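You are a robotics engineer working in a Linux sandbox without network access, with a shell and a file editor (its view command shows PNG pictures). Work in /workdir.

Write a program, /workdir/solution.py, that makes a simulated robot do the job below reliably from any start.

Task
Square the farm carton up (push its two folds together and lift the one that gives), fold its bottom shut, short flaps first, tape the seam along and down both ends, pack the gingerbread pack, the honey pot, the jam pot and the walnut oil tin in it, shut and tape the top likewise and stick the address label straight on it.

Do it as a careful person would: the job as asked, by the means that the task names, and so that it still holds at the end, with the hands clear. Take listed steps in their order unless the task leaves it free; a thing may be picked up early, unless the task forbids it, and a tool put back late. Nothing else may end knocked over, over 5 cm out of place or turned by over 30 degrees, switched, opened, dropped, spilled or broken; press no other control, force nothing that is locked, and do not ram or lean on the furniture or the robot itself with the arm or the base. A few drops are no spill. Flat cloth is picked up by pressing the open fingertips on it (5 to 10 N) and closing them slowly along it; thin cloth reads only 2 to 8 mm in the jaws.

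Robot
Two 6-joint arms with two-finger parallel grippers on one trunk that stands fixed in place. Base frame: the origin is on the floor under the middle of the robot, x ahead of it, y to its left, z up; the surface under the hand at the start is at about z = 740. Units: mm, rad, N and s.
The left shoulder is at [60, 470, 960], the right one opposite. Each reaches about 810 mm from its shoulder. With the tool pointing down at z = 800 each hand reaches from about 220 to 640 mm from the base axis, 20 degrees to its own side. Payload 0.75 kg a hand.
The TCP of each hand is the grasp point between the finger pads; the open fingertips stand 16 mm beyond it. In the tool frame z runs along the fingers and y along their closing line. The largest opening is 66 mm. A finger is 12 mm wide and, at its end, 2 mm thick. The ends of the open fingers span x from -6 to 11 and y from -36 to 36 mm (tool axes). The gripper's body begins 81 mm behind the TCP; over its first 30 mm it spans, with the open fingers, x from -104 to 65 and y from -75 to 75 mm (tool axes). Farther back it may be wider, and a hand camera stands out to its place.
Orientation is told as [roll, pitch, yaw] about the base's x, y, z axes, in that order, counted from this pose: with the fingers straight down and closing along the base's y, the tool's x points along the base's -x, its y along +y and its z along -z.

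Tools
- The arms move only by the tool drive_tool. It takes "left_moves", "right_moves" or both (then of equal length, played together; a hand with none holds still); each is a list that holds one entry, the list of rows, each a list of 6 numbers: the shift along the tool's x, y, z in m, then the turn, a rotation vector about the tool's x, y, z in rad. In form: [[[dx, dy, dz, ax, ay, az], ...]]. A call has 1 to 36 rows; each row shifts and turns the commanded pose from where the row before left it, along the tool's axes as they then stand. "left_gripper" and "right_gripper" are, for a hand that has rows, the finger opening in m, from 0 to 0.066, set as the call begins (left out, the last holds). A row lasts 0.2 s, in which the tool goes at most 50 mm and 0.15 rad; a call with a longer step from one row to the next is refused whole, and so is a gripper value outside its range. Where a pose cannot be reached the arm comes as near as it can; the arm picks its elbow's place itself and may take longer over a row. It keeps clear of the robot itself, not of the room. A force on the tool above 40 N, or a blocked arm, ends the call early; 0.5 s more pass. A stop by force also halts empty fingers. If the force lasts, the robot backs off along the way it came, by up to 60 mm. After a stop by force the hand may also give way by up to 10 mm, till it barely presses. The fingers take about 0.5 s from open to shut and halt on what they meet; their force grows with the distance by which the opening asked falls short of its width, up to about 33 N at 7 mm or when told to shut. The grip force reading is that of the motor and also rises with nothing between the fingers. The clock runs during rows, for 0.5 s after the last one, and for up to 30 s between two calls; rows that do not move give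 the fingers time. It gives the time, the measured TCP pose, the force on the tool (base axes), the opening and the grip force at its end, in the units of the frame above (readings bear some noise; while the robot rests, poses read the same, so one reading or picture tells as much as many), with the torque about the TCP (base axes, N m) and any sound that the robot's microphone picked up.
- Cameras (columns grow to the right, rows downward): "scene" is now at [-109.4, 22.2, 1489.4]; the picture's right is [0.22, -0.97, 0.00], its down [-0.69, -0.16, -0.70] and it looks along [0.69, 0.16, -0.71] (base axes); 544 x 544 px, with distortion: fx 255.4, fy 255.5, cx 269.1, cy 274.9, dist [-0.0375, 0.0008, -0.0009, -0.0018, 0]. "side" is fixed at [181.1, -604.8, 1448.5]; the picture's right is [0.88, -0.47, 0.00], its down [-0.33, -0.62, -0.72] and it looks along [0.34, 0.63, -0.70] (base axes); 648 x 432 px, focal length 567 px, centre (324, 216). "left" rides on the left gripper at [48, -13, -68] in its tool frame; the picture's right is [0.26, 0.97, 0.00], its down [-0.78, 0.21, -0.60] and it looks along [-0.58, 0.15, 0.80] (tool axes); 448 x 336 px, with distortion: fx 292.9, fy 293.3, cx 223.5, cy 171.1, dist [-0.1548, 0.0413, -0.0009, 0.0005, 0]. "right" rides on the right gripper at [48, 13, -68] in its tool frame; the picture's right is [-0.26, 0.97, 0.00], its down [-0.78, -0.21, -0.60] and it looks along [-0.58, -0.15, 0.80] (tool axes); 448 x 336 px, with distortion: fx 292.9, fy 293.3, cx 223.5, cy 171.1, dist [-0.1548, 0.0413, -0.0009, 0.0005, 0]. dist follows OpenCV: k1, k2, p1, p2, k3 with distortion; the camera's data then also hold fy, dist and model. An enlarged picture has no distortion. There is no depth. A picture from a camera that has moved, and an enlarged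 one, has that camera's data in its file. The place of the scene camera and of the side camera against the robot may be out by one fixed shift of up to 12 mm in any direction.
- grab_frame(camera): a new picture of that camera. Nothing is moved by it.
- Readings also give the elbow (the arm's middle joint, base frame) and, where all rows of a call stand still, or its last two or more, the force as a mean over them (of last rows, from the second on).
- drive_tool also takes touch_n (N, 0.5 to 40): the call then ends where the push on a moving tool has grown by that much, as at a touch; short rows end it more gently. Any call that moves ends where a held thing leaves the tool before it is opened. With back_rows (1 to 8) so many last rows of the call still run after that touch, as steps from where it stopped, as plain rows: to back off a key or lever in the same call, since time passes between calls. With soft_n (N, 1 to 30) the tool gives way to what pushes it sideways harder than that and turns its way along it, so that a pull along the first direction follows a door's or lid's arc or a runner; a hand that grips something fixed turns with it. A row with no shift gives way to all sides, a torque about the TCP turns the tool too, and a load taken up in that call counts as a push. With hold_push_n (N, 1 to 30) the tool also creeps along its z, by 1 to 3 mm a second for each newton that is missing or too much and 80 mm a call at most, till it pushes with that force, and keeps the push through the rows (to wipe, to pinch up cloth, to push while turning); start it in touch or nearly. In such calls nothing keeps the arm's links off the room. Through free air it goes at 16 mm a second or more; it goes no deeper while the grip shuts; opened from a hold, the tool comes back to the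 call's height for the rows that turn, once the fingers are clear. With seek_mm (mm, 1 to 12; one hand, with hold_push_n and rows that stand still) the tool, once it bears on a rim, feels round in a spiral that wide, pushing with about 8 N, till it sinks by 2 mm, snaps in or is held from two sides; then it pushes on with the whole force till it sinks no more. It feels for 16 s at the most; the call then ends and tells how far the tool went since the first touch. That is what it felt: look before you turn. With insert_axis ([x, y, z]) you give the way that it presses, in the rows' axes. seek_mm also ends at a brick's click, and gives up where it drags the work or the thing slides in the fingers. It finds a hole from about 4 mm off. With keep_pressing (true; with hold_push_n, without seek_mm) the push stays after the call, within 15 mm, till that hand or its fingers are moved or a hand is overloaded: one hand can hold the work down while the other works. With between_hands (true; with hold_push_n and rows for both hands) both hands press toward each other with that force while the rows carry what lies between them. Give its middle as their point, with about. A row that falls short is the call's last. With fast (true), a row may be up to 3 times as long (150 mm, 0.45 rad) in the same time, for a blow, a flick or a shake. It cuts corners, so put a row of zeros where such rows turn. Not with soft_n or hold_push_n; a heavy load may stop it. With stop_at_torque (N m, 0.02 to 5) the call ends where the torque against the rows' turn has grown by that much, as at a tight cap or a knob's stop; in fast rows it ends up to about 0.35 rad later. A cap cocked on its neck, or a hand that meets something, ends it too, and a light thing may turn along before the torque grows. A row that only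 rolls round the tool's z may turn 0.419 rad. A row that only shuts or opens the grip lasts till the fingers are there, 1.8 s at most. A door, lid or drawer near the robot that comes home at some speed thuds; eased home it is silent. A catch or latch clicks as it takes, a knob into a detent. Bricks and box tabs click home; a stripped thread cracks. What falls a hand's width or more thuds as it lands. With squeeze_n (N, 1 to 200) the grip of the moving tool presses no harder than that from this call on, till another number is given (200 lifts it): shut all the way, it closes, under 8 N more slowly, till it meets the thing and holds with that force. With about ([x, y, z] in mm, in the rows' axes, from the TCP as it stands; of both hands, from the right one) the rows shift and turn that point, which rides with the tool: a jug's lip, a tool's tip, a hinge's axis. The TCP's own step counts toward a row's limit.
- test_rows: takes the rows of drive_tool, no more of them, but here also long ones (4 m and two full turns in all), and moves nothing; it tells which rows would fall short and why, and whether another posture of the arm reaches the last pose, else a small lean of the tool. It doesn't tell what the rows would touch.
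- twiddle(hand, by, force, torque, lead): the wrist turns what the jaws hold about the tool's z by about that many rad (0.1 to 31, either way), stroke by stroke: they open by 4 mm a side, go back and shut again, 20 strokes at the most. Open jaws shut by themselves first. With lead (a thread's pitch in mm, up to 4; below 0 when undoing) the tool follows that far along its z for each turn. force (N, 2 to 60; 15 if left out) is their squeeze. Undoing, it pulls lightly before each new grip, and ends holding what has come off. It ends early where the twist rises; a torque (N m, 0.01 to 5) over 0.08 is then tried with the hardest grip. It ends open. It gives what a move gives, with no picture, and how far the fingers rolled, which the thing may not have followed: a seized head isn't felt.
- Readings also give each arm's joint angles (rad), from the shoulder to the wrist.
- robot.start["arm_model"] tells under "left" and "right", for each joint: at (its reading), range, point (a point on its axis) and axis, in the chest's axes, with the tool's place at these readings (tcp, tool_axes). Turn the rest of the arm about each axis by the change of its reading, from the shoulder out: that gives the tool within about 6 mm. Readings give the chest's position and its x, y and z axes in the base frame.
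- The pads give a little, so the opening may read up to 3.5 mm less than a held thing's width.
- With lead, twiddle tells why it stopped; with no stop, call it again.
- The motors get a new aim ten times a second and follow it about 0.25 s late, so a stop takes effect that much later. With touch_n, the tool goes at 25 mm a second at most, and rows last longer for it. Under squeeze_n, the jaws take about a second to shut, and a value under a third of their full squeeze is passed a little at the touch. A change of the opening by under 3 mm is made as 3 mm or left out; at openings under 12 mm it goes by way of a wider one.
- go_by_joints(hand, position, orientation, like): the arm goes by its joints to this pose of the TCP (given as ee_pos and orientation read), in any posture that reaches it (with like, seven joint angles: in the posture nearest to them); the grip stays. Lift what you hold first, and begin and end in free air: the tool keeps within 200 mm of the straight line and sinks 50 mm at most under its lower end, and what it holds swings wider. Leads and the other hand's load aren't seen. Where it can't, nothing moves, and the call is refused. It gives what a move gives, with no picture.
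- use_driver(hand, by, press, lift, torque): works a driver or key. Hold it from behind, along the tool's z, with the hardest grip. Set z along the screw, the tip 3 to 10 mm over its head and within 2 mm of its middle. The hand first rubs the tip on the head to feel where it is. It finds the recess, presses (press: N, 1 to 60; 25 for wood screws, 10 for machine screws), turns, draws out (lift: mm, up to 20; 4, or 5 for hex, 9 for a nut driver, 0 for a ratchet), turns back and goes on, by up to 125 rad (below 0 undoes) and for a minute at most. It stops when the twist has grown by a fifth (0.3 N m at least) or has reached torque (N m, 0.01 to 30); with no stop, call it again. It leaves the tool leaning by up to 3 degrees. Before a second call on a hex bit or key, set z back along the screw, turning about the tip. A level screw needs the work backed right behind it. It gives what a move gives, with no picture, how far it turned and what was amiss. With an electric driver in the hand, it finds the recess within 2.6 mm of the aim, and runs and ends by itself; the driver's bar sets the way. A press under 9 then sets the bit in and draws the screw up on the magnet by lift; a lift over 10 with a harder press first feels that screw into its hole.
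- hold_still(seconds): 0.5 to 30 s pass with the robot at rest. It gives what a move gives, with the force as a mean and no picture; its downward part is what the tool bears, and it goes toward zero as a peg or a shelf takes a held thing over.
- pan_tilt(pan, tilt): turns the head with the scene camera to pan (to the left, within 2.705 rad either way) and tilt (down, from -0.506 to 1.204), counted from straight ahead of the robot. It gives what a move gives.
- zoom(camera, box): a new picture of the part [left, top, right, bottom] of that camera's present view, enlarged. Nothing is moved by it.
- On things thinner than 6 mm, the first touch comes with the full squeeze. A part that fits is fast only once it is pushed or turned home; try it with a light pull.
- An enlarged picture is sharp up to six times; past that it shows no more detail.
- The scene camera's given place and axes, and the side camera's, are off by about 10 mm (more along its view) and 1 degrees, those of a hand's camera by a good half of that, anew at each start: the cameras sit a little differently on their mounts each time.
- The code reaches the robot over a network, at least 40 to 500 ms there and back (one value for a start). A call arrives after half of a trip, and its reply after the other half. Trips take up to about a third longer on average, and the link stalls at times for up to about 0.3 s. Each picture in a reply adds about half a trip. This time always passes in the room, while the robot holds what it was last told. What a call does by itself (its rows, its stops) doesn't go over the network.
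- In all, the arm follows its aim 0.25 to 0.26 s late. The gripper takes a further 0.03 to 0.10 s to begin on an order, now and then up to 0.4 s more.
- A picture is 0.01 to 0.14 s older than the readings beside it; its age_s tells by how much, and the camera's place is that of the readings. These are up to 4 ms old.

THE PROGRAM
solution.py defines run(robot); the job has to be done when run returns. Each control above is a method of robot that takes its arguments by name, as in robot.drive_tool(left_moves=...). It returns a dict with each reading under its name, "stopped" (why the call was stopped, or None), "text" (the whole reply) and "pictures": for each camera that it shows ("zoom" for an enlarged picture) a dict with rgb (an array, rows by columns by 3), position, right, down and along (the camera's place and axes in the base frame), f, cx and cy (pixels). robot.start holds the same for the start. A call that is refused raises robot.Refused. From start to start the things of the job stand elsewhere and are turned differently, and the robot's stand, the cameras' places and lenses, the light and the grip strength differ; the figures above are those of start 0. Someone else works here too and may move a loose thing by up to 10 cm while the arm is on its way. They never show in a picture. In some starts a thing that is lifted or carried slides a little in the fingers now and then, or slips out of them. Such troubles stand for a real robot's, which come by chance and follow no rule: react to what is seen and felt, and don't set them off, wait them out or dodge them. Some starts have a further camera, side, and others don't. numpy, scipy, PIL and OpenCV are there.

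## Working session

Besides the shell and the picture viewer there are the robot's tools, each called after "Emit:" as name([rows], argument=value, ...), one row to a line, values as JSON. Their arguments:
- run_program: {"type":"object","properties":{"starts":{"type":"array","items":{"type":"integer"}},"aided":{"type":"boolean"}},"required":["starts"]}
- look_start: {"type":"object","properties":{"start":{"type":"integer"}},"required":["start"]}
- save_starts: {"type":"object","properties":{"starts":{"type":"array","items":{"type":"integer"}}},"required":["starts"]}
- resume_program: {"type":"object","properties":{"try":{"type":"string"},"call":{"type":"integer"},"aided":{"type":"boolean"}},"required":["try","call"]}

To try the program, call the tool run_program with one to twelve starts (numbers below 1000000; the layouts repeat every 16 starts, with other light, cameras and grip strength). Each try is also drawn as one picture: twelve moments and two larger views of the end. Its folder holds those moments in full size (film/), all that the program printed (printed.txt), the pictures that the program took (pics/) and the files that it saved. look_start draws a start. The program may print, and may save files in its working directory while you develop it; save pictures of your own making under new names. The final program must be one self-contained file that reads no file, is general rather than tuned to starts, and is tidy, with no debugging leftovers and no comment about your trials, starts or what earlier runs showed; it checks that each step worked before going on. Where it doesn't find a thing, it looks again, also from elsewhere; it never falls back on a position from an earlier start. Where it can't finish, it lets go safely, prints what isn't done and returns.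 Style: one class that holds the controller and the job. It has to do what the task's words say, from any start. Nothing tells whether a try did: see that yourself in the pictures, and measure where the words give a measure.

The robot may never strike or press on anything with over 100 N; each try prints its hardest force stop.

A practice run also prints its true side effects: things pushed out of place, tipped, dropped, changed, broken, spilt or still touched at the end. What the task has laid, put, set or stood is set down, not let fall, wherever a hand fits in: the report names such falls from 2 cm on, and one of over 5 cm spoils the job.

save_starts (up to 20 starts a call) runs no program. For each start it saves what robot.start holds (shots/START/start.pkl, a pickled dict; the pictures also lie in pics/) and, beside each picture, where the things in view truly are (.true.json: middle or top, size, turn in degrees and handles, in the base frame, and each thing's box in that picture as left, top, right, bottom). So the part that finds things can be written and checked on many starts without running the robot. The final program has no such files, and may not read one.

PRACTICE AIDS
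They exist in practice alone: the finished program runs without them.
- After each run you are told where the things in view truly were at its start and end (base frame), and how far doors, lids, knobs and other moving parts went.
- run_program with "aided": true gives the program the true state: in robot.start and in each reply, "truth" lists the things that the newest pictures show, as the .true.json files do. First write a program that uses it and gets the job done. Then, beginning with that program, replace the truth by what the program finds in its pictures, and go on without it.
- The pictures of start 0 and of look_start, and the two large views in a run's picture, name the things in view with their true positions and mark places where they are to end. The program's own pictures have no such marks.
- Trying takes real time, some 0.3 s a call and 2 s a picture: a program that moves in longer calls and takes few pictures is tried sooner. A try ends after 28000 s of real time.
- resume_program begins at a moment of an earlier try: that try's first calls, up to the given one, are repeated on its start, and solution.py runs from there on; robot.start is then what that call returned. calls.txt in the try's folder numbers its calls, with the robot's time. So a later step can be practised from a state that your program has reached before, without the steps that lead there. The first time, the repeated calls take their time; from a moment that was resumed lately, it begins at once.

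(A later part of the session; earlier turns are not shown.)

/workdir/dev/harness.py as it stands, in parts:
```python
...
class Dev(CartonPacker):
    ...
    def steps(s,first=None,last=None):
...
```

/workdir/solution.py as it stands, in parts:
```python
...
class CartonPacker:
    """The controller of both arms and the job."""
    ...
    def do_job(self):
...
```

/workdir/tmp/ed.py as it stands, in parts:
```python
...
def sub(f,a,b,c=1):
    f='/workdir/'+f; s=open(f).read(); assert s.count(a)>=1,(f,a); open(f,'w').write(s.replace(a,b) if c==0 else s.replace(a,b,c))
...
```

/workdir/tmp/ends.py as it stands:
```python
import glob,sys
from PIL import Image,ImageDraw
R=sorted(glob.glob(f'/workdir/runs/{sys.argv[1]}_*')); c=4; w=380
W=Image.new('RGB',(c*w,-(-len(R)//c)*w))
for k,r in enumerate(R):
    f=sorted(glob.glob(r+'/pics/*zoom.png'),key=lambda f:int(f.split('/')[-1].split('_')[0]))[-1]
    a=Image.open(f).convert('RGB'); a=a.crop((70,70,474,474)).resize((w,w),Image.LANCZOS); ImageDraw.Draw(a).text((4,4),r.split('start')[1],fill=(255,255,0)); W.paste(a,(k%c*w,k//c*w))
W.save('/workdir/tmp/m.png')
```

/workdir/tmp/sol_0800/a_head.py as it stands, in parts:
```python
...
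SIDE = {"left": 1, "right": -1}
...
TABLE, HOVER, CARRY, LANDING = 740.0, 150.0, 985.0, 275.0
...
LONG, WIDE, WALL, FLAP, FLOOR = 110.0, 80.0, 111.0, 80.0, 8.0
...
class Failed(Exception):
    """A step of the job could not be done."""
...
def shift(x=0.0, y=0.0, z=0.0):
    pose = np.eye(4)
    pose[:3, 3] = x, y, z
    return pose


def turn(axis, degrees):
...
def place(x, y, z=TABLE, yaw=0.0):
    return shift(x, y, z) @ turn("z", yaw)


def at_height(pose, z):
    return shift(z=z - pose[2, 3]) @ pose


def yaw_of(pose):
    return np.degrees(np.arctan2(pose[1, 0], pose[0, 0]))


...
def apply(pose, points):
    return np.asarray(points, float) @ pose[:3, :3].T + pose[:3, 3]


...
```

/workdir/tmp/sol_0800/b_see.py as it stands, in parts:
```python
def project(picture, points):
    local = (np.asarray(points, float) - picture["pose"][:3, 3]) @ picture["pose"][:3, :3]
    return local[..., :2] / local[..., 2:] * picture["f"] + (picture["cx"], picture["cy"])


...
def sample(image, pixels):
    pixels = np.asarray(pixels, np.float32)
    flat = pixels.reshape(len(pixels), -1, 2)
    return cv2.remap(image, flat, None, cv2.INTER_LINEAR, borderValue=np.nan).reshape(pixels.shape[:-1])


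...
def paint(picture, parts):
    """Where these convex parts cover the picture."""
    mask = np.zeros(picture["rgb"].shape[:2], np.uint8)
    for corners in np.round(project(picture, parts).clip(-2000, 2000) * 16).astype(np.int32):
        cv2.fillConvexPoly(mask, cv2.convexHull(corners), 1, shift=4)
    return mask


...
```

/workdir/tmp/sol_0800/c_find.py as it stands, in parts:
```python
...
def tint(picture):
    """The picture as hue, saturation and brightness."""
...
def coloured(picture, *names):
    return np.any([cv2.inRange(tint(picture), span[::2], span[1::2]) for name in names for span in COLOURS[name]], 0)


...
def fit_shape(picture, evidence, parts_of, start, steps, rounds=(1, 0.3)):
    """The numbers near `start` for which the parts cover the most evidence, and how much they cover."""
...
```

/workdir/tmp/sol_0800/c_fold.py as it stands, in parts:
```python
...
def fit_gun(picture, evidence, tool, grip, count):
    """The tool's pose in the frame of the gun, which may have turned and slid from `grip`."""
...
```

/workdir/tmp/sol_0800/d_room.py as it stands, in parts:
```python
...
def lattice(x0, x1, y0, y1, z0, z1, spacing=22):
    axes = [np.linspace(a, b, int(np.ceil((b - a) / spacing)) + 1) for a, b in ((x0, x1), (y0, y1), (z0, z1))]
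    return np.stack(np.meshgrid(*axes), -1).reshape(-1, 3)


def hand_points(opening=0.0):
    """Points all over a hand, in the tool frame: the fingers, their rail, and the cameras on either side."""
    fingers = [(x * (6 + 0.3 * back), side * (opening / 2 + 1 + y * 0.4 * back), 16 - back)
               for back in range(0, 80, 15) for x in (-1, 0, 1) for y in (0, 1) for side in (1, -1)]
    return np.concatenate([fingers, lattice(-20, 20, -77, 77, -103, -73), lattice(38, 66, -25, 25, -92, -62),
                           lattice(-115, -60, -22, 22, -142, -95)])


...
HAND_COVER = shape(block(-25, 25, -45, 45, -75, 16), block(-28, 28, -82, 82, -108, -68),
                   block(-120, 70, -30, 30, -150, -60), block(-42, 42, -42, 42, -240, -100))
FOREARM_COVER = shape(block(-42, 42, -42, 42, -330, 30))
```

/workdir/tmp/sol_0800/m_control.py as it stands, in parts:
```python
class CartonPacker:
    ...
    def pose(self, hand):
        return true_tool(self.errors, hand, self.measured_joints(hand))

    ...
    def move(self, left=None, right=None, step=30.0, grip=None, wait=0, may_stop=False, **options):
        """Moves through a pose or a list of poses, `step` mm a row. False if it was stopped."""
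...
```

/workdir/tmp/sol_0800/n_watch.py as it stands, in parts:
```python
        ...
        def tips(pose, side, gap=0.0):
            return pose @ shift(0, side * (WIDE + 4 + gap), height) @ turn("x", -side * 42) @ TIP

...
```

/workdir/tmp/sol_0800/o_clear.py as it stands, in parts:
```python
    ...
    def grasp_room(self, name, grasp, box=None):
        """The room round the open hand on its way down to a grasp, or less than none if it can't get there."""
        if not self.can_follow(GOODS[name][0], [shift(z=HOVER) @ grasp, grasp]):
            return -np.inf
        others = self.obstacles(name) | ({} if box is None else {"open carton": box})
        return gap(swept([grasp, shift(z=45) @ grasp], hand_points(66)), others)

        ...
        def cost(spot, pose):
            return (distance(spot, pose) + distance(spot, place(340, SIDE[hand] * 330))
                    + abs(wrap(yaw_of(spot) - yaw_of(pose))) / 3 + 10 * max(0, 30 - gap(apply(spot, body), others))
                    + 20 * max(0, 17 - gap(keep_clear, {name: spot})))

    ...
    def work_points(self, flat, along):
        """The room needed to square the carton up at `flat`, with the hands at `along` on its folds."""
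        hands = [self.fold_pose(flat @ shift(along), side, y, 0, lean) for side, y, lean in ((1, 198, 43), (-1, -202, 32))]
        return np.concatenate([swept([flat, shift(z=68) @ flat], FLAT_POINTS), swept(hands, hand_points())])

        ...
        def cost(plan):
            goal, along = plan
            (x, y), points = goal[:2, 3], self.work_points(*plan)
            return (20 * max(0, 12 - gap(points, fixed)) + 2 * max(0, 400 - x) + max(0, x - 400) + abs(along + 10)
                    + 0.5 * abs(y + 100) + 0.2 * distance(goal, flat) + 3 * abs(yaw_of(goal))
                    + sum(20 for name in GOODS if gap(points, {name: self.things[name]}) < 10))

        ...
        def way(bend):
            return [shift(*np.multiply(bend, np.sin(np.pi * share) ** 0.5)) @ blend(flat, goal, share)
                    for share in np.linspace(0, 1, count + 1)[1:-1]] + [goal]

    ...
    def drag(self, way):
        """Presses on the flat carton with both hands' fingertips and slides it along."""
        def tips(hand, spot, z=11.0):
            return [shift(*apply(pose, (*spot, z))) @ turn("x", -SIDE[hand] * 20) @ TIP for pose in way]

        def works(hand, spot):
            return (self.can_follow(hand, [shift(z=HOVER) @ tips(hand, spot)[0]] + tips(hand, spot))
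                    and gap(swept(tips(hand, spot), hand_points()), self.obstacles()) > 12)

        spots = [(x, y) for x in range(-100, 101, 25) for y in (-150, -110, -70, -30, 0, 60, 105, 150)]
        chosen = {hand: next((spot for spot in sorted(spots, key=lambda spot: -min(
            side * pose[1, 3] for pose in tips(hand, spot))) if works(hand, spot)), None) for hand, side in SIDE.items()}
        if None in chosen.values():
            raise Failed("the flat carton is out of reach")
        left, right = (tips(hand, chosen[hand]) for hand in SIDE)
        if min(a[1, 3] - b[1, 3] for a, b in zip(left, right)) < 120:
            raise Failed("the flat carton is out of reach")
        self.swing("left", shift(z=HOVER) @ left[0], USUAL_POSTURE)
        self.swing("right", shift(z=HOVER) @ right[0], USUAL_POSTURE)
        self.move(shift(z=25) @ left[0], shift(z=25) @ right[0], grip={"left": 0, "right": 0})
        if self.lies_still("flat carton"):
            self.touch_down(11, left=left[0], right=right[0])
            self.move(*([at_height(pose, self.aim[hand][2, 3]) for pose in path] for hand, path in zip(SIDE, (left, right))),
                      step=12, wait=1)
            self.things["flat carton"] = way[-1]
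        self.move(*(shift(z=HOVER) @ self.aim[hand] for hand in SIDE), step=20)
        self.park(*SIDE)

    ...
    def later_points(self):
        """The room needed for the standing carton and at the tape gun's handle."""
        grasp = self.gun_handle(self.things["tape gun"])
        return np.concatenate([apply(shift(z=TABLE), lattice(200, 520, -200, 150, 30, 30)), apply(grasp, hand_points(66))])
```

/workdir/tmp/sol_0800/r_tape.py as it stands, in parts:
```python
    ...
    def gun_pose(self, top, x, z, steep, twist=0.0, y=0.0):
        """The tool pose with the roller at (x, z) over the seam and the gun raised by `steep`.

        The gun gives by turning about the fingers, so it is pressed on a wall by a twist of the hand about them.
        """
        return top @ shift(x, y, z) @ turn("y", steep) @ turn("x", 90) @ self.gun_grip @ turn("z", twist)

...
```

```bash
cd /workdir; cat sol/c_find.py sol/c_fold.py sol/n_calibrate.py; sed -n '/def crease_short_flap/,$p' sol/p_square.py
```

```text
# Ranges of hue, saturation and brightness, all against the table's grey.
COLOURS = {
    "grey": [(-180, 180, 0, 0.16, 0.68, 1.4)],
    "white": [(-180, 180, 0, 0.2, 1.45, 9)],
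    "dark": [(-180, 180, 0, 0.3, 0, 0.66)],
    "card": [(48, 70, 0.26, 0.64, 0.4, 1.7)],
    "shaded card": [(40, 72, 0.3, 0.75, 0.12, 0.4)],
    "tape": [(42, 70, 0.7, 9, 0.4, 9)],
    "orange": [(25, 48, 0.25, 9, 0.4, 9), (48, 56, 0.6, 9, 0.4, 9), (56, 62, 0.6, 9, 1.42, 9)],
    "yellow": [(73, 92, 0.55, 9, 0.95, 9)],
    "purple": [(-60, -22, 0.35, 9, 0.45, 9)],
    "green": [(98, 170, 0.13, 9, 0.2, 1.3)],
    "ink": [(78, 170, 0.15, 9, 0.3, 1.3)],
    "red": [(-8, 24, 0.6, 9, 0.4, 9)],
}

# How things are told: the colour, the parts that have it, and the turn after which they look the same.
LOOKS = {
    "gingerbread pack": ("orange", shape(block(-59, 59, -23, 23, 0, 43)), 180),
    "walnut oil tin": ("green", shape(block(-22.5, 22.5, -13.7, 13.7, 1, 60)), 180),
    "honey pot": ("yellow", shape(drum(0, 0, 24.4, 48, 58)), 0),
    "jam pot": ("purple", shape(drum(0, 0, 24.4, 48, 58)), 0),
    "tape gun": ("red", shape(drum(35, 11, 37.5, 56, 56), block(-151, -26, -25, -3, 11, 47)), 360),
    "label": ("white", shape(rectangle(-50, 50, -32, 32, 75)), 180),
    "poster": ("white", shape(apply(turn("y", -63.5), rectangle(0, 302, -210, 210, 0))), 360),
    "flat carton": ("card", shape(block(-136, 136, -190, 190, 0, 10)), 180),
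}

# What tells the two ways round apart: the feeder behind the label, the print on the carton's long wall.
MARKS = {"label": (("dark",), shape(block(-26, 92, -60, 60, 0, 75))),
         "flat carton": (("ink", "red"), shape(rectangle(-50, 50, -180, -10, 10)))}


def tint(picture):
    """The picture as hue, saturation and brightness."""
    if "tint" not in picture:
        red, green, blue = np.log(picture["rgb"] + 0.02).transpose(2, 0, 1)
        picture["tint"] = np.dstack([np.degrees(np.arctan2(green - blue, red - green)),
                                     np.hypot(green - blue, red - green), picture["rgb"].max(2)])
    return picture["tint"]


def coloured(picture, *names):
    return np.any([cv2.inRange(tint(picture), span[::2], span[1::2]) for name in names for span in COLOURS[name]], 0)


def evidence_for(picture, own):
    """For each pixel: 1 where it is the thing's own, -1 on the table or the poster, a little less than 0 elsewhere."""
    against = np.where(coloured(picture, "grey", "white"), -1.0, np.where(coloured(picture, "dark"), 0.0, -0.3))
    return cv2.GaussianBlur(np.where(own, 1.0, against).astype(np.float32), (0, 0), 1.5)


def fit_shape(picture, evidence, parts_of, start, steps, rounds=(1, 0.3)):
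    """The numbers near `start` for which the parts cover the most evidence, and how much they cover."""
    def loss(scaled):
        mask = paint(picture, parts_of(scaled * steps))
        return -cv2.mean(evidence, mask)[0] * cv2.countNonZero(mask)

    scaled = np.divide(start, steps)
    for size in rounds:
        simplex = np.vstack([scaled, scaled + size * np.eye(len(steps))])
        best = minimize(loss, scaled, method="Nelder-Mead",
                        options={"initial_simplex": simplex, "xatol": size / 25, "fatol": np.inf})
        scaled = best.x
    return scaled * steps, -best.fun


def agreement(picture, own, parts):
    """How well the parts and the coloured patches that they touch match, from 0 to 1; dark pixels may hide them."""
    mask = paint(picture, parts) > 0
    patches = cv2.connectedComponents(np.uint8(own))[1]
    counts = np.bincount(patches[mask & own], minlength=patches.max() + 1)
    touched = (counts > 0.1 * counts.sum())[patches]
    hidden = mask & ~own & coloured(picture, "dark")
    return (mask & own).sum() / max(1, ((mask | touched) & ~hidden).sum() + 0.25 * hidden.sum())


def own_pixels(picture, colour, largest=np.inf):
    """The patches of that colour, each filled out to its hull, so that the print on them is included."""
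    size = int(picture["f"] / 200) | 1
    own = cv2.morphologyEx(cv2.medianBlur(np.uint8(coloured(picture, colour)), 5), cv2.MORPH_CLOSE, np.ones((size, size)))
    for contour in cv2.findContours(own, cv2.RETR_EXTERNAL, cv2.CHAIN_APPROX_SIMPLE)[0]:
        if cv2.contourArea(contour) < largest:
            cv2.fillConvexPoly(own, cv2.convexHull(contour), 1)
    return own > 0


def find_thing(picture, name, near=None):
    """The thing's pose on the table and how well it matches; the search starts at `near` or at each patch."""
    colour, parts, period = LOOKS[name]
    middle = parts[0].mean(0)
    own = own_pixels(picture, colour, 3 * (np.ptp(parts[0], axis=0).max() * picture["f"] / 750) ** 2)
    starts = []
    if near is None:
        _, _, stats, centres = cv2.connectedComponentsWithStats(np.uint8(own))
        for area, centre in zip(stats[1:, 4], on_level(picture, centres[1:], TABLE + middle[2])):
            expected = paint(picture, parts[:1] - middle + centre).sum()
            if 150 < centre[0] < 950 and abs(centre[1]) < 750 and 0.25 * expected < area < 2.5 * expected:
                starts += [[place(*centre[:2], TABLE, yaw) @ shift(*-middle[:2]) for yaw in range(0, period or 1, 30)]]
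    else:
        starts = [[near]]
    evidence, found = evidence_for(picture, own), []
    steps = np.array([np.ptp(parts[0], axis=0).max() / 10] * 2 + [10] * (period > 0))

    def parts_of(numbers):
        return apply(place(*numbers[:2], TABLE, *numbers[2:]), parts)

    for poses in starts:
        tries = [fit_shape(picture, evidence, parts_of, (*pose[:2, 3], yaw_of(pose))[:len(steps)], steps, (1,))
                 for pose in poses]
        numbers = fit_shape(picture, evidence, parts_of, max(tries, key=lambda fit: fit[1])[0], steps, (0.5, 0.15))[0]
        found.append((place(*numbers[:2], TABLE, *numbers[2:]), agreement(picture, own, parts_of(numbers))))
    pose, match = max(found, key=lambda fit: fit[1], default=(None, 0.0))
    if name in MARKS and match:
        colours, mark = MARKS[name]
        marked = coloured(picture, *colours)
        pose = max(pose, pose @ turn("z", 180), key=lambda way: marked[paint(picture, apply(way, mark)) > 0].sum())
    return pose, match


# The carton's own frame has x along the seam and z toward the end that is worked on. For each way that it
# stands: that frame over its place on the table, and how far the flaps at the other end stand out.
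POSTURES = {"on its side": (shift(WALL / 2, 0, 2) @ turn("z", -90) @ turn("x", 90), FLAP),
            "bottom up": (shift(z=FLAP), FLAP),
            "on its end": (shift(WALL / 2, 0, LONG + 3) @ turn("y", -90), 2),
            "upright": (shift(z=2), 2)}

# The flaps: left, right, far and near. Their angles count inward from straight.
FLAP_HINGES = [turn("z", yaw) @ shift(out, 0, z) for yaw, out, z in
               ((90, WIDE + 2, WALL + 2), (-90, WIDE + 2, WALL + 2), (0, LONG + 1.5, WALL - 2), (180, LONG + 1.5, WALL - 2))]
FLAP_SHAPES = [block(-1.5, 1.5, -half, half, 0, FLAP) for half in (LONG, LONG, WIDE - 2, WIDE - 2)]
OPEN, SPLAYED, SHUT = (0, 0, 0, 0), (-50, -50, 0, 0), (90, 90, 90, 90)
SPRUNG = ((45, 45, 85, 85), (45, 0, 85, 85), (90, 45, 85, 85), (45, 90, 85, 85))
Carton = namedtuple("Carton", "posture pose corner flaps match")


def carton_parts(carton):
    """The body and the four flaps; `corner` is the angle between the walls."""
    frame, legs = POSTURES[carton.posture]
    skew = np.eye(4)
    skew[:2, 1] = cos(carton.corner), sin(carton.corner)
    parts = [block(-LONG - 2.5, LONG + 2.5, -WIDE - 3, WIDE + 3, -legs, WALL + 1)]
    parts += [apply(hinge @ turn("y", -angle), flap) for hinge, flap, angle in zip(FLAP_HINGES, FLAP_SHAPES, carton.flaps)]
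    return apply(carton.pose @ frame @ skew @ shift(y=(WIDE + 2) * (carton.posture == "on its side")), parts)


def fit_carton(picture, evidence, carton):
    """Fits the place, the skew and the flaps in turn. What the outline doesn't show stays as it was expected."""
    expected, area = carton, paint(picture, carton_parts(carton)).sum()

    def placed(numbers):
        return carton._replace(pose=place(*numbers[:2], TABLE, numbers[2]), corner=[*numbers, carton.corner][3])

    def worth(flaps):
        mask = paint(picture, carton_parts(carton._replace(flaps=flaps)))
        return evidence[mask > 0].sum() - area * 2e-5 * np.square(np.subtract(flaps, expected.flaps)).sum()

    limp = POSTURES[carton.posture][1] == FLAP and min(carton.flaps[2:]) < 80
    for count, size in ((3, 2), (3 + limp, 0.5), (3 + limp, 0.15)):
        start = (*carton.pose[:2, 3], yaw_of(carton.pose), carton.corner)[:count]
        carton = placed(fit_shape(picture, evidence, lambda numbers: carton_parts(placed(numbers)), start,
                                  np.array([12, 12, 6, 8][:count]), (size,))[0])
        for i in np.flatnonzero(np.less(expected.flaps, 80)):
            angles = expected.flaps[i] + np.arange(-16, 17)
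            carton = carton._replace(flaps=max(((*carton.flaps[:i], angle, *carton.flaps[i + 1:])
                                                for angle in angles), key=worth))
    mask = paint(picture, carton_parts(carton)) > 0
    patches = cv2.connectedComponents(np.uint8(evidence > 0.5))[1]
    joined = (patches > 0) & np.isin(patches, patches[mask])
    wrong = (joined & ~mask).sum() + (mask & (evidence < -0.8)).sum()
    return carton._replace(match=(joined.sum() - wrong) / max(1, joined.sum(), area / 3))


# The red and the orange parts of the tape gun, from its roller: the handle, the roll, and the tape round the roller.
GUN_PARTS = shape(block(-292, -160, 24, 46, -17, 17), drum(-106, 61, 56, -24, 24),
                  np.concatenate([drum(0, 0, 12.5, -24, 24), block(-70, -68, 80, 82, -24, 24)]))


def fit_gun(picture, evidence, tool, grip, count):
    """The tool's pose in the frame of the gun, which may have turned and slid from `grip`."""
    def moved(numbers):
        pivot, twist, along, across = [*numbers, 0, 0, 0][:4]
        return shift(along, 0, across) @ grip @ turn("y", pivot) @ turn("z", twist)

    def parts_of(numbers):
        return apply(tool @ inv(moved(numbers)), GUN_PARTS)

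    numbers, covered = fit_shape(picture, evidence, parts_of, np.zeros(count), np.array([4, 4, 8, 6][:count]), (1.5, 0.5, 0.15))
    return moved(numbers), covered / max(1, paint(picture, parts_of(numbers)).sum())

    # ---------------------------------------------------------------- seeing

    def look(self, centre, radius):
        """An enlarged picture of the scene camera round a point, its colours relative to the table's grey."""
        view = true_view(self.errors, self.scene)
        size = view["rgb"].shape[1::-1]
        half = min(int(radius * view["f"] / apply(inv(view["pose"]), centre)[2]), min(size) // 2)
        u, v = np.clip(project(view, centre), half, np.subtract(size, half)).astype(int).tolist()
        picture = self.call("zoom", camera="scene", box=[u - half, v - half, u + half, v + half])["pictures"]["zoom"]
        colours = cv2.GaussianBlur(picture["rgb"].astype(np.float32), (0, 0), 0.7) / self.grey
        return true_view(self.errors, dict(picture, rgb=colours))

    def look_from_hand(self, hand, y):
        """The same from a hand's camera, held high over the table at `y`."""
        self.swing(hand, place(320, y, 1110) @ turn("y", 14) @ DOWN, USUAL_POSTURE)
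        self.grip(**{hand: 66})
        height, width = self.call("grab_frame", camera=hand)["pictures"][hand]["rgb"].shape[:2]
        picture = self.call("zoom", camera=hand, box=[0, 0, width, height])["pictures"]["zoom"]
        correction = self.pose(hand) @ inv(arm_frames(hand, self.measured_joints(hand))[1])
        picture = dict(picture, pose=correction @ true_view(np.zeros_like(self.errors), picture)["pose"],
                       rgb=cv2.GaussianBlur(picture["rgb"].astype(np.float32), (0, 0), 0.7))
        self.park(hand)
        return dict(picture, rgb=picture["rgb"] / table_grey(picture))

    def aim_head(self):
        """Turns the head to the table, where it stays."""
        self.call("pan_tilt", pan=-0.05, tilt=0.9)
        self.park(*SIDE)
        self.scene = self.call("grab_frame", camera="scene")["pictures"]["scene"]
        self.grey = table_grey(self.look((420, 0, TABLE), 500))

    def match_fingers(self, hand, joints, width, picture, reach):
        """Points on the outline of the fingers (tool frame), the way out and where they are seen; or None."""
        picture, tool, faces = true_view(self.errors, picture), true_tool(self.errors, hand, joints), finger_ends(width)
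        *where, normals = outline(picture, apply(tool, faces), 3)
        points = between(faces, *where)
        points, normals = points[points[:, 2] > -12], normals[points[:, 2] > -12]
        pixels, image = project(picture, apply(tool, points)), darkness(picture)
        fingers, play = (points[:, 1] > 0, points[:, 1] < 0), np.ones((1 + reach // 6,) * 2)
        scores = [shift_scores(image, pixels[finger], normals[finger], reach) for finger in fingers]
        together = sum(cv2.dilate(score, play) for score in scores)
        near = cv2.dilate(np.uint8(together == together.max()), play)
        for finger, score in zip(fingers, scores):
            pixels[finger] += np.subtract(cv2.minMaxLoc(score, near)[3], reach)
        edges = find_edges(image, pixels, normals, 4)
        seen = np.isfinite(edges)
        if together.max() < 1.3 or seen.mean() < 0.6:
            return None
        return points[seen], normals[seen], (pixels + edges[:, None] * normals)[seen]

    def fit_errors(self, views, reach):
        """Fits the errors of the arms and the camera to pictures of the fingers; gives the hands of those that fit."""
        found = [(view, self.match_fingers(*view, reach)) for view in views]
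        found = [(*view, *match) for view, match in found if match]

        def misfits(errors):
            return [np.sum((project(true_view(errors, picture), apply(true_tool(errors, hand, joints), points)) - seen)
                           * normals, axis=1) for hand, joints, _, picture, points, normals, seen in found]

        def residuals(scaled):
            parts = misfits(ERROR_SPREAD @ scaled)
            return np.concatenate([part / np.sqrt(len(part) / 6) for part in parts] + [scaled / 2])

        start = np.linalg.solve(ERROR_SPREAD, self.errors)
        self.errors = ERROR_SPREAD @ least_squares(residuals, start, loss="soft_l1", f_scale=0.7, max_nfev=12).x
        return [view[0] for view, part in zip(found, misfits(self.errors)) if np.median(np.abs(part)) < 2]

    def calibrate(self):
        """Finds how far the arms and the camera are from where they are read, by looking at the fingertips."""
        self.grip(left=66, right=66)
        views = []
        for _ in range(2):
            for hand, side in SIDE.items():
                for x, y, z, lean, pitch, yaw in SHOWING:
                    self.swing(hand, place(x, side * y, z) @ turn("y", pitch) @ turn("x", -side * lean)
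                               @ turn("z", -side * yaw) @ TIP, USUAL_POSTURE)
                    picture = self.look(self.pose(hand)[:3, 3], 105)
                    views.append((hand, self.measured_joints(hand), self.width(hand), picture))
                self.park(hand)
            for reach in (150, 30, 6):
                fitting = self.fit_errors(views, reach)
            self.park(*SIDE)
            if all(fitting.count(hand) >= 6 for hand in SIDE):
                return
        raise Failed("the fingertips can't be made out")
    def crease_short_flap(self, hand):
        """Folds one short flap in while the other hand holds the near long flap.

        The open tube shears at a light push, so the push acts close to the held wall. The long
        flap is held leaning outward, or the short one would catch on its edge.
        """
        side, holder, rim = SIDE[hand], OTHER[hand], self.come_to_rim()

        def hold(z):
            return rim @ shift(-WIDE - 2, -side * 62) @ turn("y", -9) @ shift(z=z) @ turn("z", -side * 90) @ DOWN

        def tips(*path):
            return [self.short_flap_tip(rim, side, -61 + max(0, -at[1]), 17, *at) for at in path]

        self.move(**{holder: hold(135), hand: tips((150, 125, 40))}, grip={holder: 50, hand: 0})
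        self.move(**{holder: hold(58), hand: tips((140, 68, 40))}, step=15)
        self.grip(**{holder: 0})
        self.move(**{hand: tips((114, 68, 40), (90, 66, 38), (70, 55, 35), (56, 40, 32), (47, 23, 28), (44, 2, 26),
                                (46, -14, 24), (50, -26, 22))}, step=9, wait=1)
        self.move(**{hand: tips((46, 10, 26), (60, 58, 30), (130, 125, 30))}, step=14)
        self.grip(**{holder: 50})
        self.move(**{holder: hold(135)}, step=20)

    def lock_short_flaps(self):
        """Folds both short flaps past level, and the far long flap over them.

        A long flap jams on short flaps that have sprung back, so the right hand keeps both down
        with its open fingers meanwhile. Afterwards the long flap keeps them down by itself.
        """
        rim, far = self.come_to_rim(), self.carton.flaps[0]

        def left(y, z):
            return self.short_flap_tip(rim, 1, 10, -8, y, z, 40)

        def right(y, z, lean, opening=44, x=10):
            """The outer fingertip is at (y, z)."""
            return self.short_flap_tip(rim, -1, x, -8, y, z, lean) @ shift(y=opening / 2 + 2)

        def corner(angle, back=0.0):
            return (rim @ shift(WIDE + 1, 0, 3) @ turn("y", -angle) @ shift(0, LONG - 6, 60)
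                    @ turn("x", -72) @ turn("z", 90) @ DOWN @ shift(z=-back))

        self.move(left(130, 125), right(120, 125, 30), grip={"left": 0, "right": 44})
        self.move([left(90, 62), left(70, 28), left(64, 0), left(66, -17)],
                  [right(85, 62, 24), right(62, 30, 18), right(54, 0, 12), right(52, -32, 0)], step=9)
        self.move(right=right(30, -32, 0, x=-4), step=8)
        self.move(right=right(35, -32, 0, 66, -4), grip={"right": 66}, wait=2)
        self.move(left=[left(75, 10), left(170, 110)], step=15)
        self.move(left=corner(far, 70), grip={"left": 56})
        self.move(left=corner(far), step=14)
        self.grip(left=0)
        self.move(left=[corner(angle) for angle in np.linspace(far, 48, 12)], step=9)
        self.move(right=right(2, -28, 0, 0, -10), grip={"right": 0}, wait=1)
        self.move(right=[right(2, 20, 8, 0, -12), right(15, 95, 25, 0, -8), right(160, 130, 25, 0)], step=14)
        self.move(left=[corner(angle) for angle in range(54, 83, 7)], step=9, wait=2)
        self.move(left=[corner(angle) for angle in range(73, 44, -7)], step=12)
        self.grip(left=30)
        self.move(left=corner(45, 70), step=14)

    def turn_by_flap(self):
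        """Carries the standing carton by its near long flap, so that the seam runs away from the robot."""
        def hold(pose, z):
            return pose @ shift(20, -WIDE - 2, z) @ turn("y", 16) @ DOWN

        for _ in range(3):
            way = [blend(self.carton.pose, TAPE_SPOT, k / 10) for k in range(11)]
            with suppress(Stopped):
                self.swing("right", hold(way[0], 320), USUAL_POSTURE)
                self.move(right=hold(way[0], 243), grip={"right": 50}, step=15)
                self.grip(right=0)
                self.move(right=[hold(pose, 258) for pose in way] + [hold(TAPE_SPOT, 243)], step=14)
                return self.see_carton(pose=TAPE_SPOT)
            self.back_off()
            self.see_carton(*(self.carton._replace(pose=pose) for pose in way[3::3]))
        raise Failed("the carton can't be turned")

    def flap_pose(self, top, side, x, angle, radius, gap=0.0, lean=38.0, pitch=0.0):
        """Shut fingers outside a long flap that is folded in by `angle`. Flatter, they would dig into the card."""
        y = WIDE - radius * sin(angle) + gap * cos(angle)
        return (top @ shift(x, side * y, radius * cos(angle) + gap * sin(angle)) @ turn("y", pitch)
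                @ turn("x", -side * lean) @ TIP)

    def shut_long_flaps(self, top):
        """Shuts the left flap while the right hand still has the right one, then that one too."""
        def tips(side, *path):
            return [self.flap_pose(top, side, -60 - 20 * side, *at, pitch=5 - 15 * side) for at in path]

        self.move(left=[at_height(tips(1, (30, 110, 60))[0], 1090), *tips(1, (30, 110, 60))], grip={"left": 0})
        self.move(left=tips(1, (35, 58, 20)), step=20)
        self.move(left=tips(1, (50, 56, 4), (70, 54, 2), (90, 52, 0), (90, 52, -14)), step=9)
        self.grip(right=50)
        self.move(right=shift(z=75) @ self.aim["right"], step=20)
        self.move(right=tips(-1, (0, 115, 45)), grip={"right": 0})
        self.move(right=tips(-1, (0, 58, 30)), step=20)
        self.move(right=tips(-1, (0, 58, 8), (20, 58, 8), (40, 58, 6), (55, 55, 4), (70, 50, 2), (90, 44, -7)), step=9)
        self.hold_seam(top)

    def shut_long_flaps_again(self, top):
        """Shuts both long flaps at once, from where they have sprung back to."""
        def tips(side, *path):
            return [self.flap_pose(top, side, -60 - 20 * side, *at, pitch=12 - 8 * side) for at in path]

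        for hand, side in SIDE.items():
            self.swing(hand, tips(side, (0, 130, 60))[0], USUAL_POSTURE)
        self.both(lambda s: tips(s, (0, 58, 25)), grip={"left": 0, "right": 0}, step=20)
        self.both(lambda s: tips(s, (20, 58, 8), (40, 58, 6), (55, 55, 4), (70, 50, 2), (90, 48 + 4 * s, -9)), step=9)
        self.hold_seam(top)

    def seam_pose(self, top, z, opening=56, lean=0.0, pitch=28.0):
        """The left hand's outer fingertip on the left flap; upright and open, the other one is on the right flap."""
        return (top @ shift(-80, 28, z) @ turn("y", -pitch) @ turn("x", -lean) @ TIP @ shift(y=-opening / 2))

    def hold_seam(self, top):
        """The left hand rights itself and opens, so that it keeps both long flaps down; the right hand leaves."""
        self.move(left=self.seam_pose(top, -4, 0, 22, 20), step=9)
        for opening in (19, 38, 56):
            self.move(left=self.seam_pose(top, -4, opening, 22, 20), grip={"left": opening})
        self.move(left=[self.seam_pose(top, -4), self.seam_pose(top, -8)], step=9)
        self.move(right=[shift(z=30) @ self.aim["right"], shift(y=-100, z=100) @ self.aim["right"]])

    def fold_bottom(self):
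        """Stands the tube bottom up, with its short flaps folded in and kept down by one long flap."""
        self.change_carton(self.stand_bottom_up, posture="bottom up", pose=FOLD_SPOT, corner=88)
        self.change_carton(lambda: self.crease_short_flap("right"), flaps=(0, 0, 60, 0))
        self.change_carton(lambda: self.crease_short_flap("left"), flaps=(0, 0, 57, 57))
        self.change_carton(self.lock_short_flaps, flaps=(39, 0, 85, 85), corner=89)
        self.turn_by_flap()
```

```bash
cd /workdir; cat > sol/z_run.py <<'E'


def run(robot):
    CartonPacker(robot).do_job()
E
cat > dev/final <<'E'
#!/bin/bash
cat /workdir/sol/[a-z]_*.py > /workdir/solution.py; cd /workdir; python3 -c "import solution" && wc -l solution.py
E
chmod +x dev/final; dev/final; awk 'length>120 {print FILENAME":"FNR": "$0}' sol/*.py; python3 -m pyflakes solution.py 2>&1 | head; python3 - <<'E'
import re,ast
s=open('/workdir/solution.py').read(); t=ast.parse(s)
names=[n.name for n in ast.walk(t) if isinstance(n,(ast.FunctionDef,ast.ClassDef))]
names+=[x.id for n in t.body if isinstance(n,ast.Assign) for tg in n.targets for x in ast.walk(tg) if isinstance(x,ast.Name)]
print([n for n in set(names) if len(re.findall(r'\b'+n+r'\b',s))<2])
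E
```

```text
1941 solution.py
sol/b_see.py:95:     return np.where(good, steps[3:-3][best] + (after - before) / np.maximum(2 * (2 * at - before - after), 1e-6), np.nan)
sol/c_find.py:83:     own = cv2.morphologyEx(cv2.medianBlur(np.uint8(coloured(picture, colour)), 5), cv2.MORPH_CLOSE, np.ones((size, size)))
sol/c_fold.py:12:                ((90, WIDE + 2, WALL + 2), (-90, WIDE + 2, WALL + 2), (0, LONG + 1.5, WALL - 2), (180, LONG + 1.5, WALL - 2))]
sol/c_fold.py:25:     parts += [apply(hinge @ turn("y", -angle), flap) for hinge, flap, angle in zip(FLAP_HINGES, FLAP_SHAPES, carton.flaps)]
sol/c_fold.py:70:     numbers, covered = fit_shape(picture, evidence, parts_of, np.zeros(count), np.array([4, 4, 8, 6][:count]), (1.5, 0.5, 0.15))
sol/d_room.py:4: BULK = {name: [(-size[0] / 2, size[0] / 2, -size[1] / 2, size[1] / 2, -20, size[2])] for name, (_, size, *_) in GOODS.items()}
sol/d_room.py:10:     "open carton": [(-LONG - 3, LONG + 3, -WIDE - 3, WIDE + 3, -20, WALL + FLAP), (-LONG, LONG, -130, 130, WALL, WALL + 45)],
sol/m_control.py:165:         """Lowers the hands in small steps, from a little over these poses, till each bears on something with `push` N."""
sol/n_watch.py:10:             arm = paint(picture, np.concatenate([apply(foot @ tool, HAND_COVER), apply(foot @ frames[3], FOREARM_COVER)]))
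sol/n_watch.py:81:         grip, match = max((fit_gun(picture, evidence, tool, self.gun_grip @ turn("y", -angle), count) for angle in tipped),
sol/o_clear.py:136:             spots = sorted((place(x, SIDE[hand] * y, TABLE, yaw) for x in range(300, 601, 20) for y in range(180, 661, 20)
sol/o_clear.py:139:             holds = [(self.grasp_room(name, pose @ hold), hold) for hold in self.holds(name, (0, -15, 15, -30, 30, -45, 45), True)]
sol/o_clear.py:163:         hands = [self.fold_pose(flat @ shift(along), side, y, 0, lean) for side, y, lean in ((1, 198, 43), (-1, -202, 32))]
sol/o_clear.py:203:             side * pose[1, 3] for pose in tips(hand, spot))) if works(hand, spot)), None) for hand, side in SIDE.items()}
sol/o_clear.py:214:             self.move(*([at_height(pose, self.aim[hand][2, 3]) for pose in path] for hand, path in zip(SIDE, (left, right))),
sol/o_clear.py:230:             keep_clear = np.concatenate([swept(way[1:] or way, FLAT_POINTS), self.work_points(way[-1], along), self.later_points()])
sol/o_clear.py:244:         return np.concatenate([apply(shift(z=TABLE), lattice(200, 520, -200, 150, 30, 30)), apply(grasp, hand_points(66))])
sol/p_square.py:43:         self.move(right=[shift(y=-9) @ self.aim["right"], right(-258, 25), right(-262, 6, 5), right(-284, 6, 5)], step=5)
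sol/p_square.py:96:         self.both(lambda s: [shift(z=z) @ pinch(before, s, 70) for z in (90, 0)], grip={"left": 66, "right": 66}, step=25)
sol/r_tape.py:104:         """Presses the tape on the near wall and rolls down till the roller is seen low enough. True if it took whole."""
sol/r_tape.py:123:         self.flip_wrist("right", inv(self.gun_grip)[:3, 3], self.gun_pose(top, -102, 42, 38), (1.7, 0, 2, 1.8, -0.8, 0.7))
sol/r_tape.py:176:             return np.median(sample(tint(picture)[..., 1], project(picture, apply(top, lattice(x0, x1, y - 12, y + 12, z0, z1, 4)))))
sol/r_tape.py:179:         return all(strength(*stretch, 0) > 0.12 + min(strength(*stretch, y) for y in (-52, 52)) for stretch in stretches)
sol/s_pack.py:54:         holds.sort(key=lambda pair: 10 * np.linalg.norm(rotation_vector(inv(pose @ pair[1]) @ way[0])) - min(20, pair[0]))
python3.13: No module named pyflakes
['run', '__init__']
```

```bash
cd /workdir; python3 - <<'E'
exec(open('tmp/ed.py').read())
sub('sol/b_see.py','''    return np.where(good, steps[3:-3][best] + (after - before) / np.maximum(2 * (2 * at - before - after), 1e-6), np.nan)''','''    fraction = (after - before) / np.maximum(2 * (2 * at - before - after), 1e-6)
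    return np.where(good, steps[3:-3][best] + fraction, np.nan)''')
sub('sol/c_find.py','''    own = cv2.morphologyEx(cv2.medianBlur(np.uint8(coloured(picture, colour)), 5), cv2.MORPH_CLOSE, np.ones((size, size)))''','''    own = cv2.medianBlur(np.uint8(coloured(picture, colour)), 5)
    own = cv2.morphologyEx(own, cv2.MORPH_CLOSE, np.ones((size, size)))''')
sub('sol/c_fold.py','''               ((90, WIDE + 2, WALL + 2), (-90, WIDE + 2, WALL + 2), (0, LONG + 1.5, WALL - 2), (180, LONG + 1.5, WALL - 2))]''','''               ((90, WIDE + 2, WALL + 2), (-90, WIDE + 2, WALL + 2),
                (0, LONG + 1.5, WALL - 2), (180, LONG + 1.5, WALL - 2))]''')
sub('sol/c_fold.py','''    parts += [apply(hinge @ turn("y", -angle), flap) for hinge''','''    parts += [apply(hinge @ turn("y", -angle), flap)
              for hinge''')
sub('sol/c_fold.py','''    numbers, covered = fit_shape(picture, evidence, parts_of, np.zeros(count), np.array([4, 4, 8, 6][:count]), (1.5, 0.5, 0.15))''','''    steps = np.array([4, 4, 8, 6][:count])
    numbers, covered = fit_shape(picture, evidence, parts_of, np.zeros(count), steps, (1.5, 0.5, 0.15))''')
sub('sol/d_room.py',''' -20, size[2])] for name,''',''' -20, size[2])]
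        for name,''')
sub('sol/d_room.py',''' WALL + FLAP), (-LONG, LONG, -130''',''' WALL + FLAP),
                    (-LONG, LONG, -130''')
sub('sol/m_control.py','Lowers the hands in small steps, from a little over these poses, till each bears on something with `push` N.','Lowers the hands in small steps from just over these poses, till each bears with `push` N.')
sub('sol/n_watch.py','''            arm = paint(picture, np.concatenate([apply(foot @ tool, HAND_COVER), apply(foot @ frames[3], FOREARM_COVER)]))
            hidden |= (arm > 0) &''','''            arm = np.concatenate([apply(foot @ tool, HAND_COVER), apply(foot @ frames[3], FOREARM_COVER)])
            hidden |= (paint(picture, arm) > 0) &''')
sub('sol/n_watch.py','''        grip, match = max((fit_gun(picture, evidence, tool, self.gun_grip @ turn("y", -angle), count) for angle in tipped),
                          key=lambda fit: fit[1])''','''        fits = [fit_gun(picture, evidence, tool, self.gun_grip @ turn("y", -angle), count) for angle in tipped]
        grip, match = max(fits, key=lambda fit: fit[1])''')
sub('sol/o_clear.py','''            spots = sorted((place(x, SIDE[hand] * y, TABLE, yaw) for x in range(300, 601, 20) for y in range(180, 661, 20)
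                            for yaw in (range(0, 360, 45) if size[0] != size[1] else [yaw_of(pose)])),
                           key=lambda spot: cost(spot, pose))
            holds = [(self.grasp_room(name, pose @ hold), hold) for hold in self.holds(name, (0, -15, 15, -30, 30, -45, 45), True)]
''','''            yaws = range(0, 360, 45) if size[0] != size[1] else [yaw_of(pose)]
            spots = [place(x, SIDE[hand] * y, TABLE, yaw)
                     for x in range(300, 601, 20) for y in range(180, 661, 20) for yaw in yaws]
            spots.sort(key=lambda spot: cost(spot, pose))
            holds = [(self.grasp_room(name, pose @ hold), hold)
                     for hold in self.holds(name, (0, -15, 15, -30, 30, -45, 45), any_side=True)]
''')
sub('sol/o_clear.py','''side, y, 0, lean) for side, y, lean in''','''side, y, 0, lean)
                 for side, y, lean in''')
sub('sol/o_clear.py','''        spots = [(x, y) for x in range(-100, 101, 25) for y in (-150, -110, -70, -30, 0, 60, 105, 150)]
        chosen = {hand: next((spot for spot in sorted(spots, key=lambda spot: -min(
            side * pose[1, 3] for pose in tips(hand, spot))) if works(hand, spot)), None) for hand, side in SIDE.items()}
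        if None in chosen.values():
            raise Failed("the flat carton is out of reach")
        left, right = (tips(hand, chosen[hand]) for hand in SIDE)
''','''        def outermost(hand):
            spots = [(x, y) for x in range(-100, 101, 25) for y in (-150, -110, -70, -30, 0, 60, 105, 150)]
            for spot in sorted(spots, key=lambda spot: -min(SIDE[hand] * pose[1, 3] for pose in tips(hand, spot))):
                if works(hand, spot):
                    return tips(hand, spot)
            raise Failed("the flat carton is out of reach")

        left, right = outermost("left"), outermost("right")
''')
sub('sol/o_clear.py','''            self.move(*([at_height(pose, self.aim[hand][2, 3]) for pose in path] for hand, path in zip(SIDE, (left, right))),
                      step=12, wait=1)''','''            self.move([at_height(pose, self.aim["left"][2, 3]) for pose in left],
                      [at_height(pose, self.aim["right"][2, 3]) for pose in right], step=12, wait=1)''')
sub('sol/o_clear.py','''self.work_points(way[-1], along), self.later_points()])''','''self.work_points(way[-1], along),
                                         self.later_points()])''')
sub('sol/o_clear.py','''        return np.concatenate([apply(shift(z=TABLE), lattice(200, 520, -200, 150, 30, 30)), apply(grasp, hand_points(66))])''','''        return np.concatenate([lattice(200, 520, -200, 150, TABLE + 30, TABLE + 30), apply(grasp, hand_points(66))])''')
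sub('sol/p_square.py','''right(-262, 6, 5), right(-284, 6, 5)], step=5)''','''right(-262, 6, 5), right(-284, 6, 5)],
                  step=5)''')
sub('sol/p_square.py','''for z in (90, 0)], grip={"left": 66, "right": 66}, step=25)''','''for z in (90, 0)],
                  grip={"left": 66, "right": 66}, step=25)''')
sub('sol/r_tape.py','Presses the tape on the near wall and rolls down till the roller is seen low enough. True if it took whole.','Presses the tape on the near wall and rolls down till it is seen low enough. True if it took, unbroken.')
sub('sol/r_tape.py','''self.gun_pose(top, -102, 42, 38), (1.7''','''self.gun_pose(top, -102, 42, 38),
                        (1.7''')
sub('sol/r_tape.py','''            return np.median(sample(tint(picture)[..., 1], project(picture, apply(top, lattice(x0, x1, y - 12, y + 12, z0, z1, 4)))))''','''            points = apply(top, lattice(x0, x1, y - 12, y + 12, z0, z1, 4))
            return np.median(sample(tint(picture)[..., 1], project(picture, points)))''')
sub('sol/r_tape.py','''for y in (-52, 52)) for stretch in stretches)''','''for y in (-52, 52))
                   for stretch in stretches)''')
sub('sol/s_pack.py','''@ way[0])) - min(20, pair[0]))''','''@ way[0]))
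                   - min(20, pair[0]))''')
E
awk 'length>120 {print FILENAME":"FNR": "$0}' sol/*.py; for n in 0 3 7; do dev/b $n -r; done; dev/final
```

```text
dry ok
dry ok
dry ok
1960 solution.py
```

```bash
cd /workdir
cp sol/* tmp/sol_0800/
```

```text
(no output)
```

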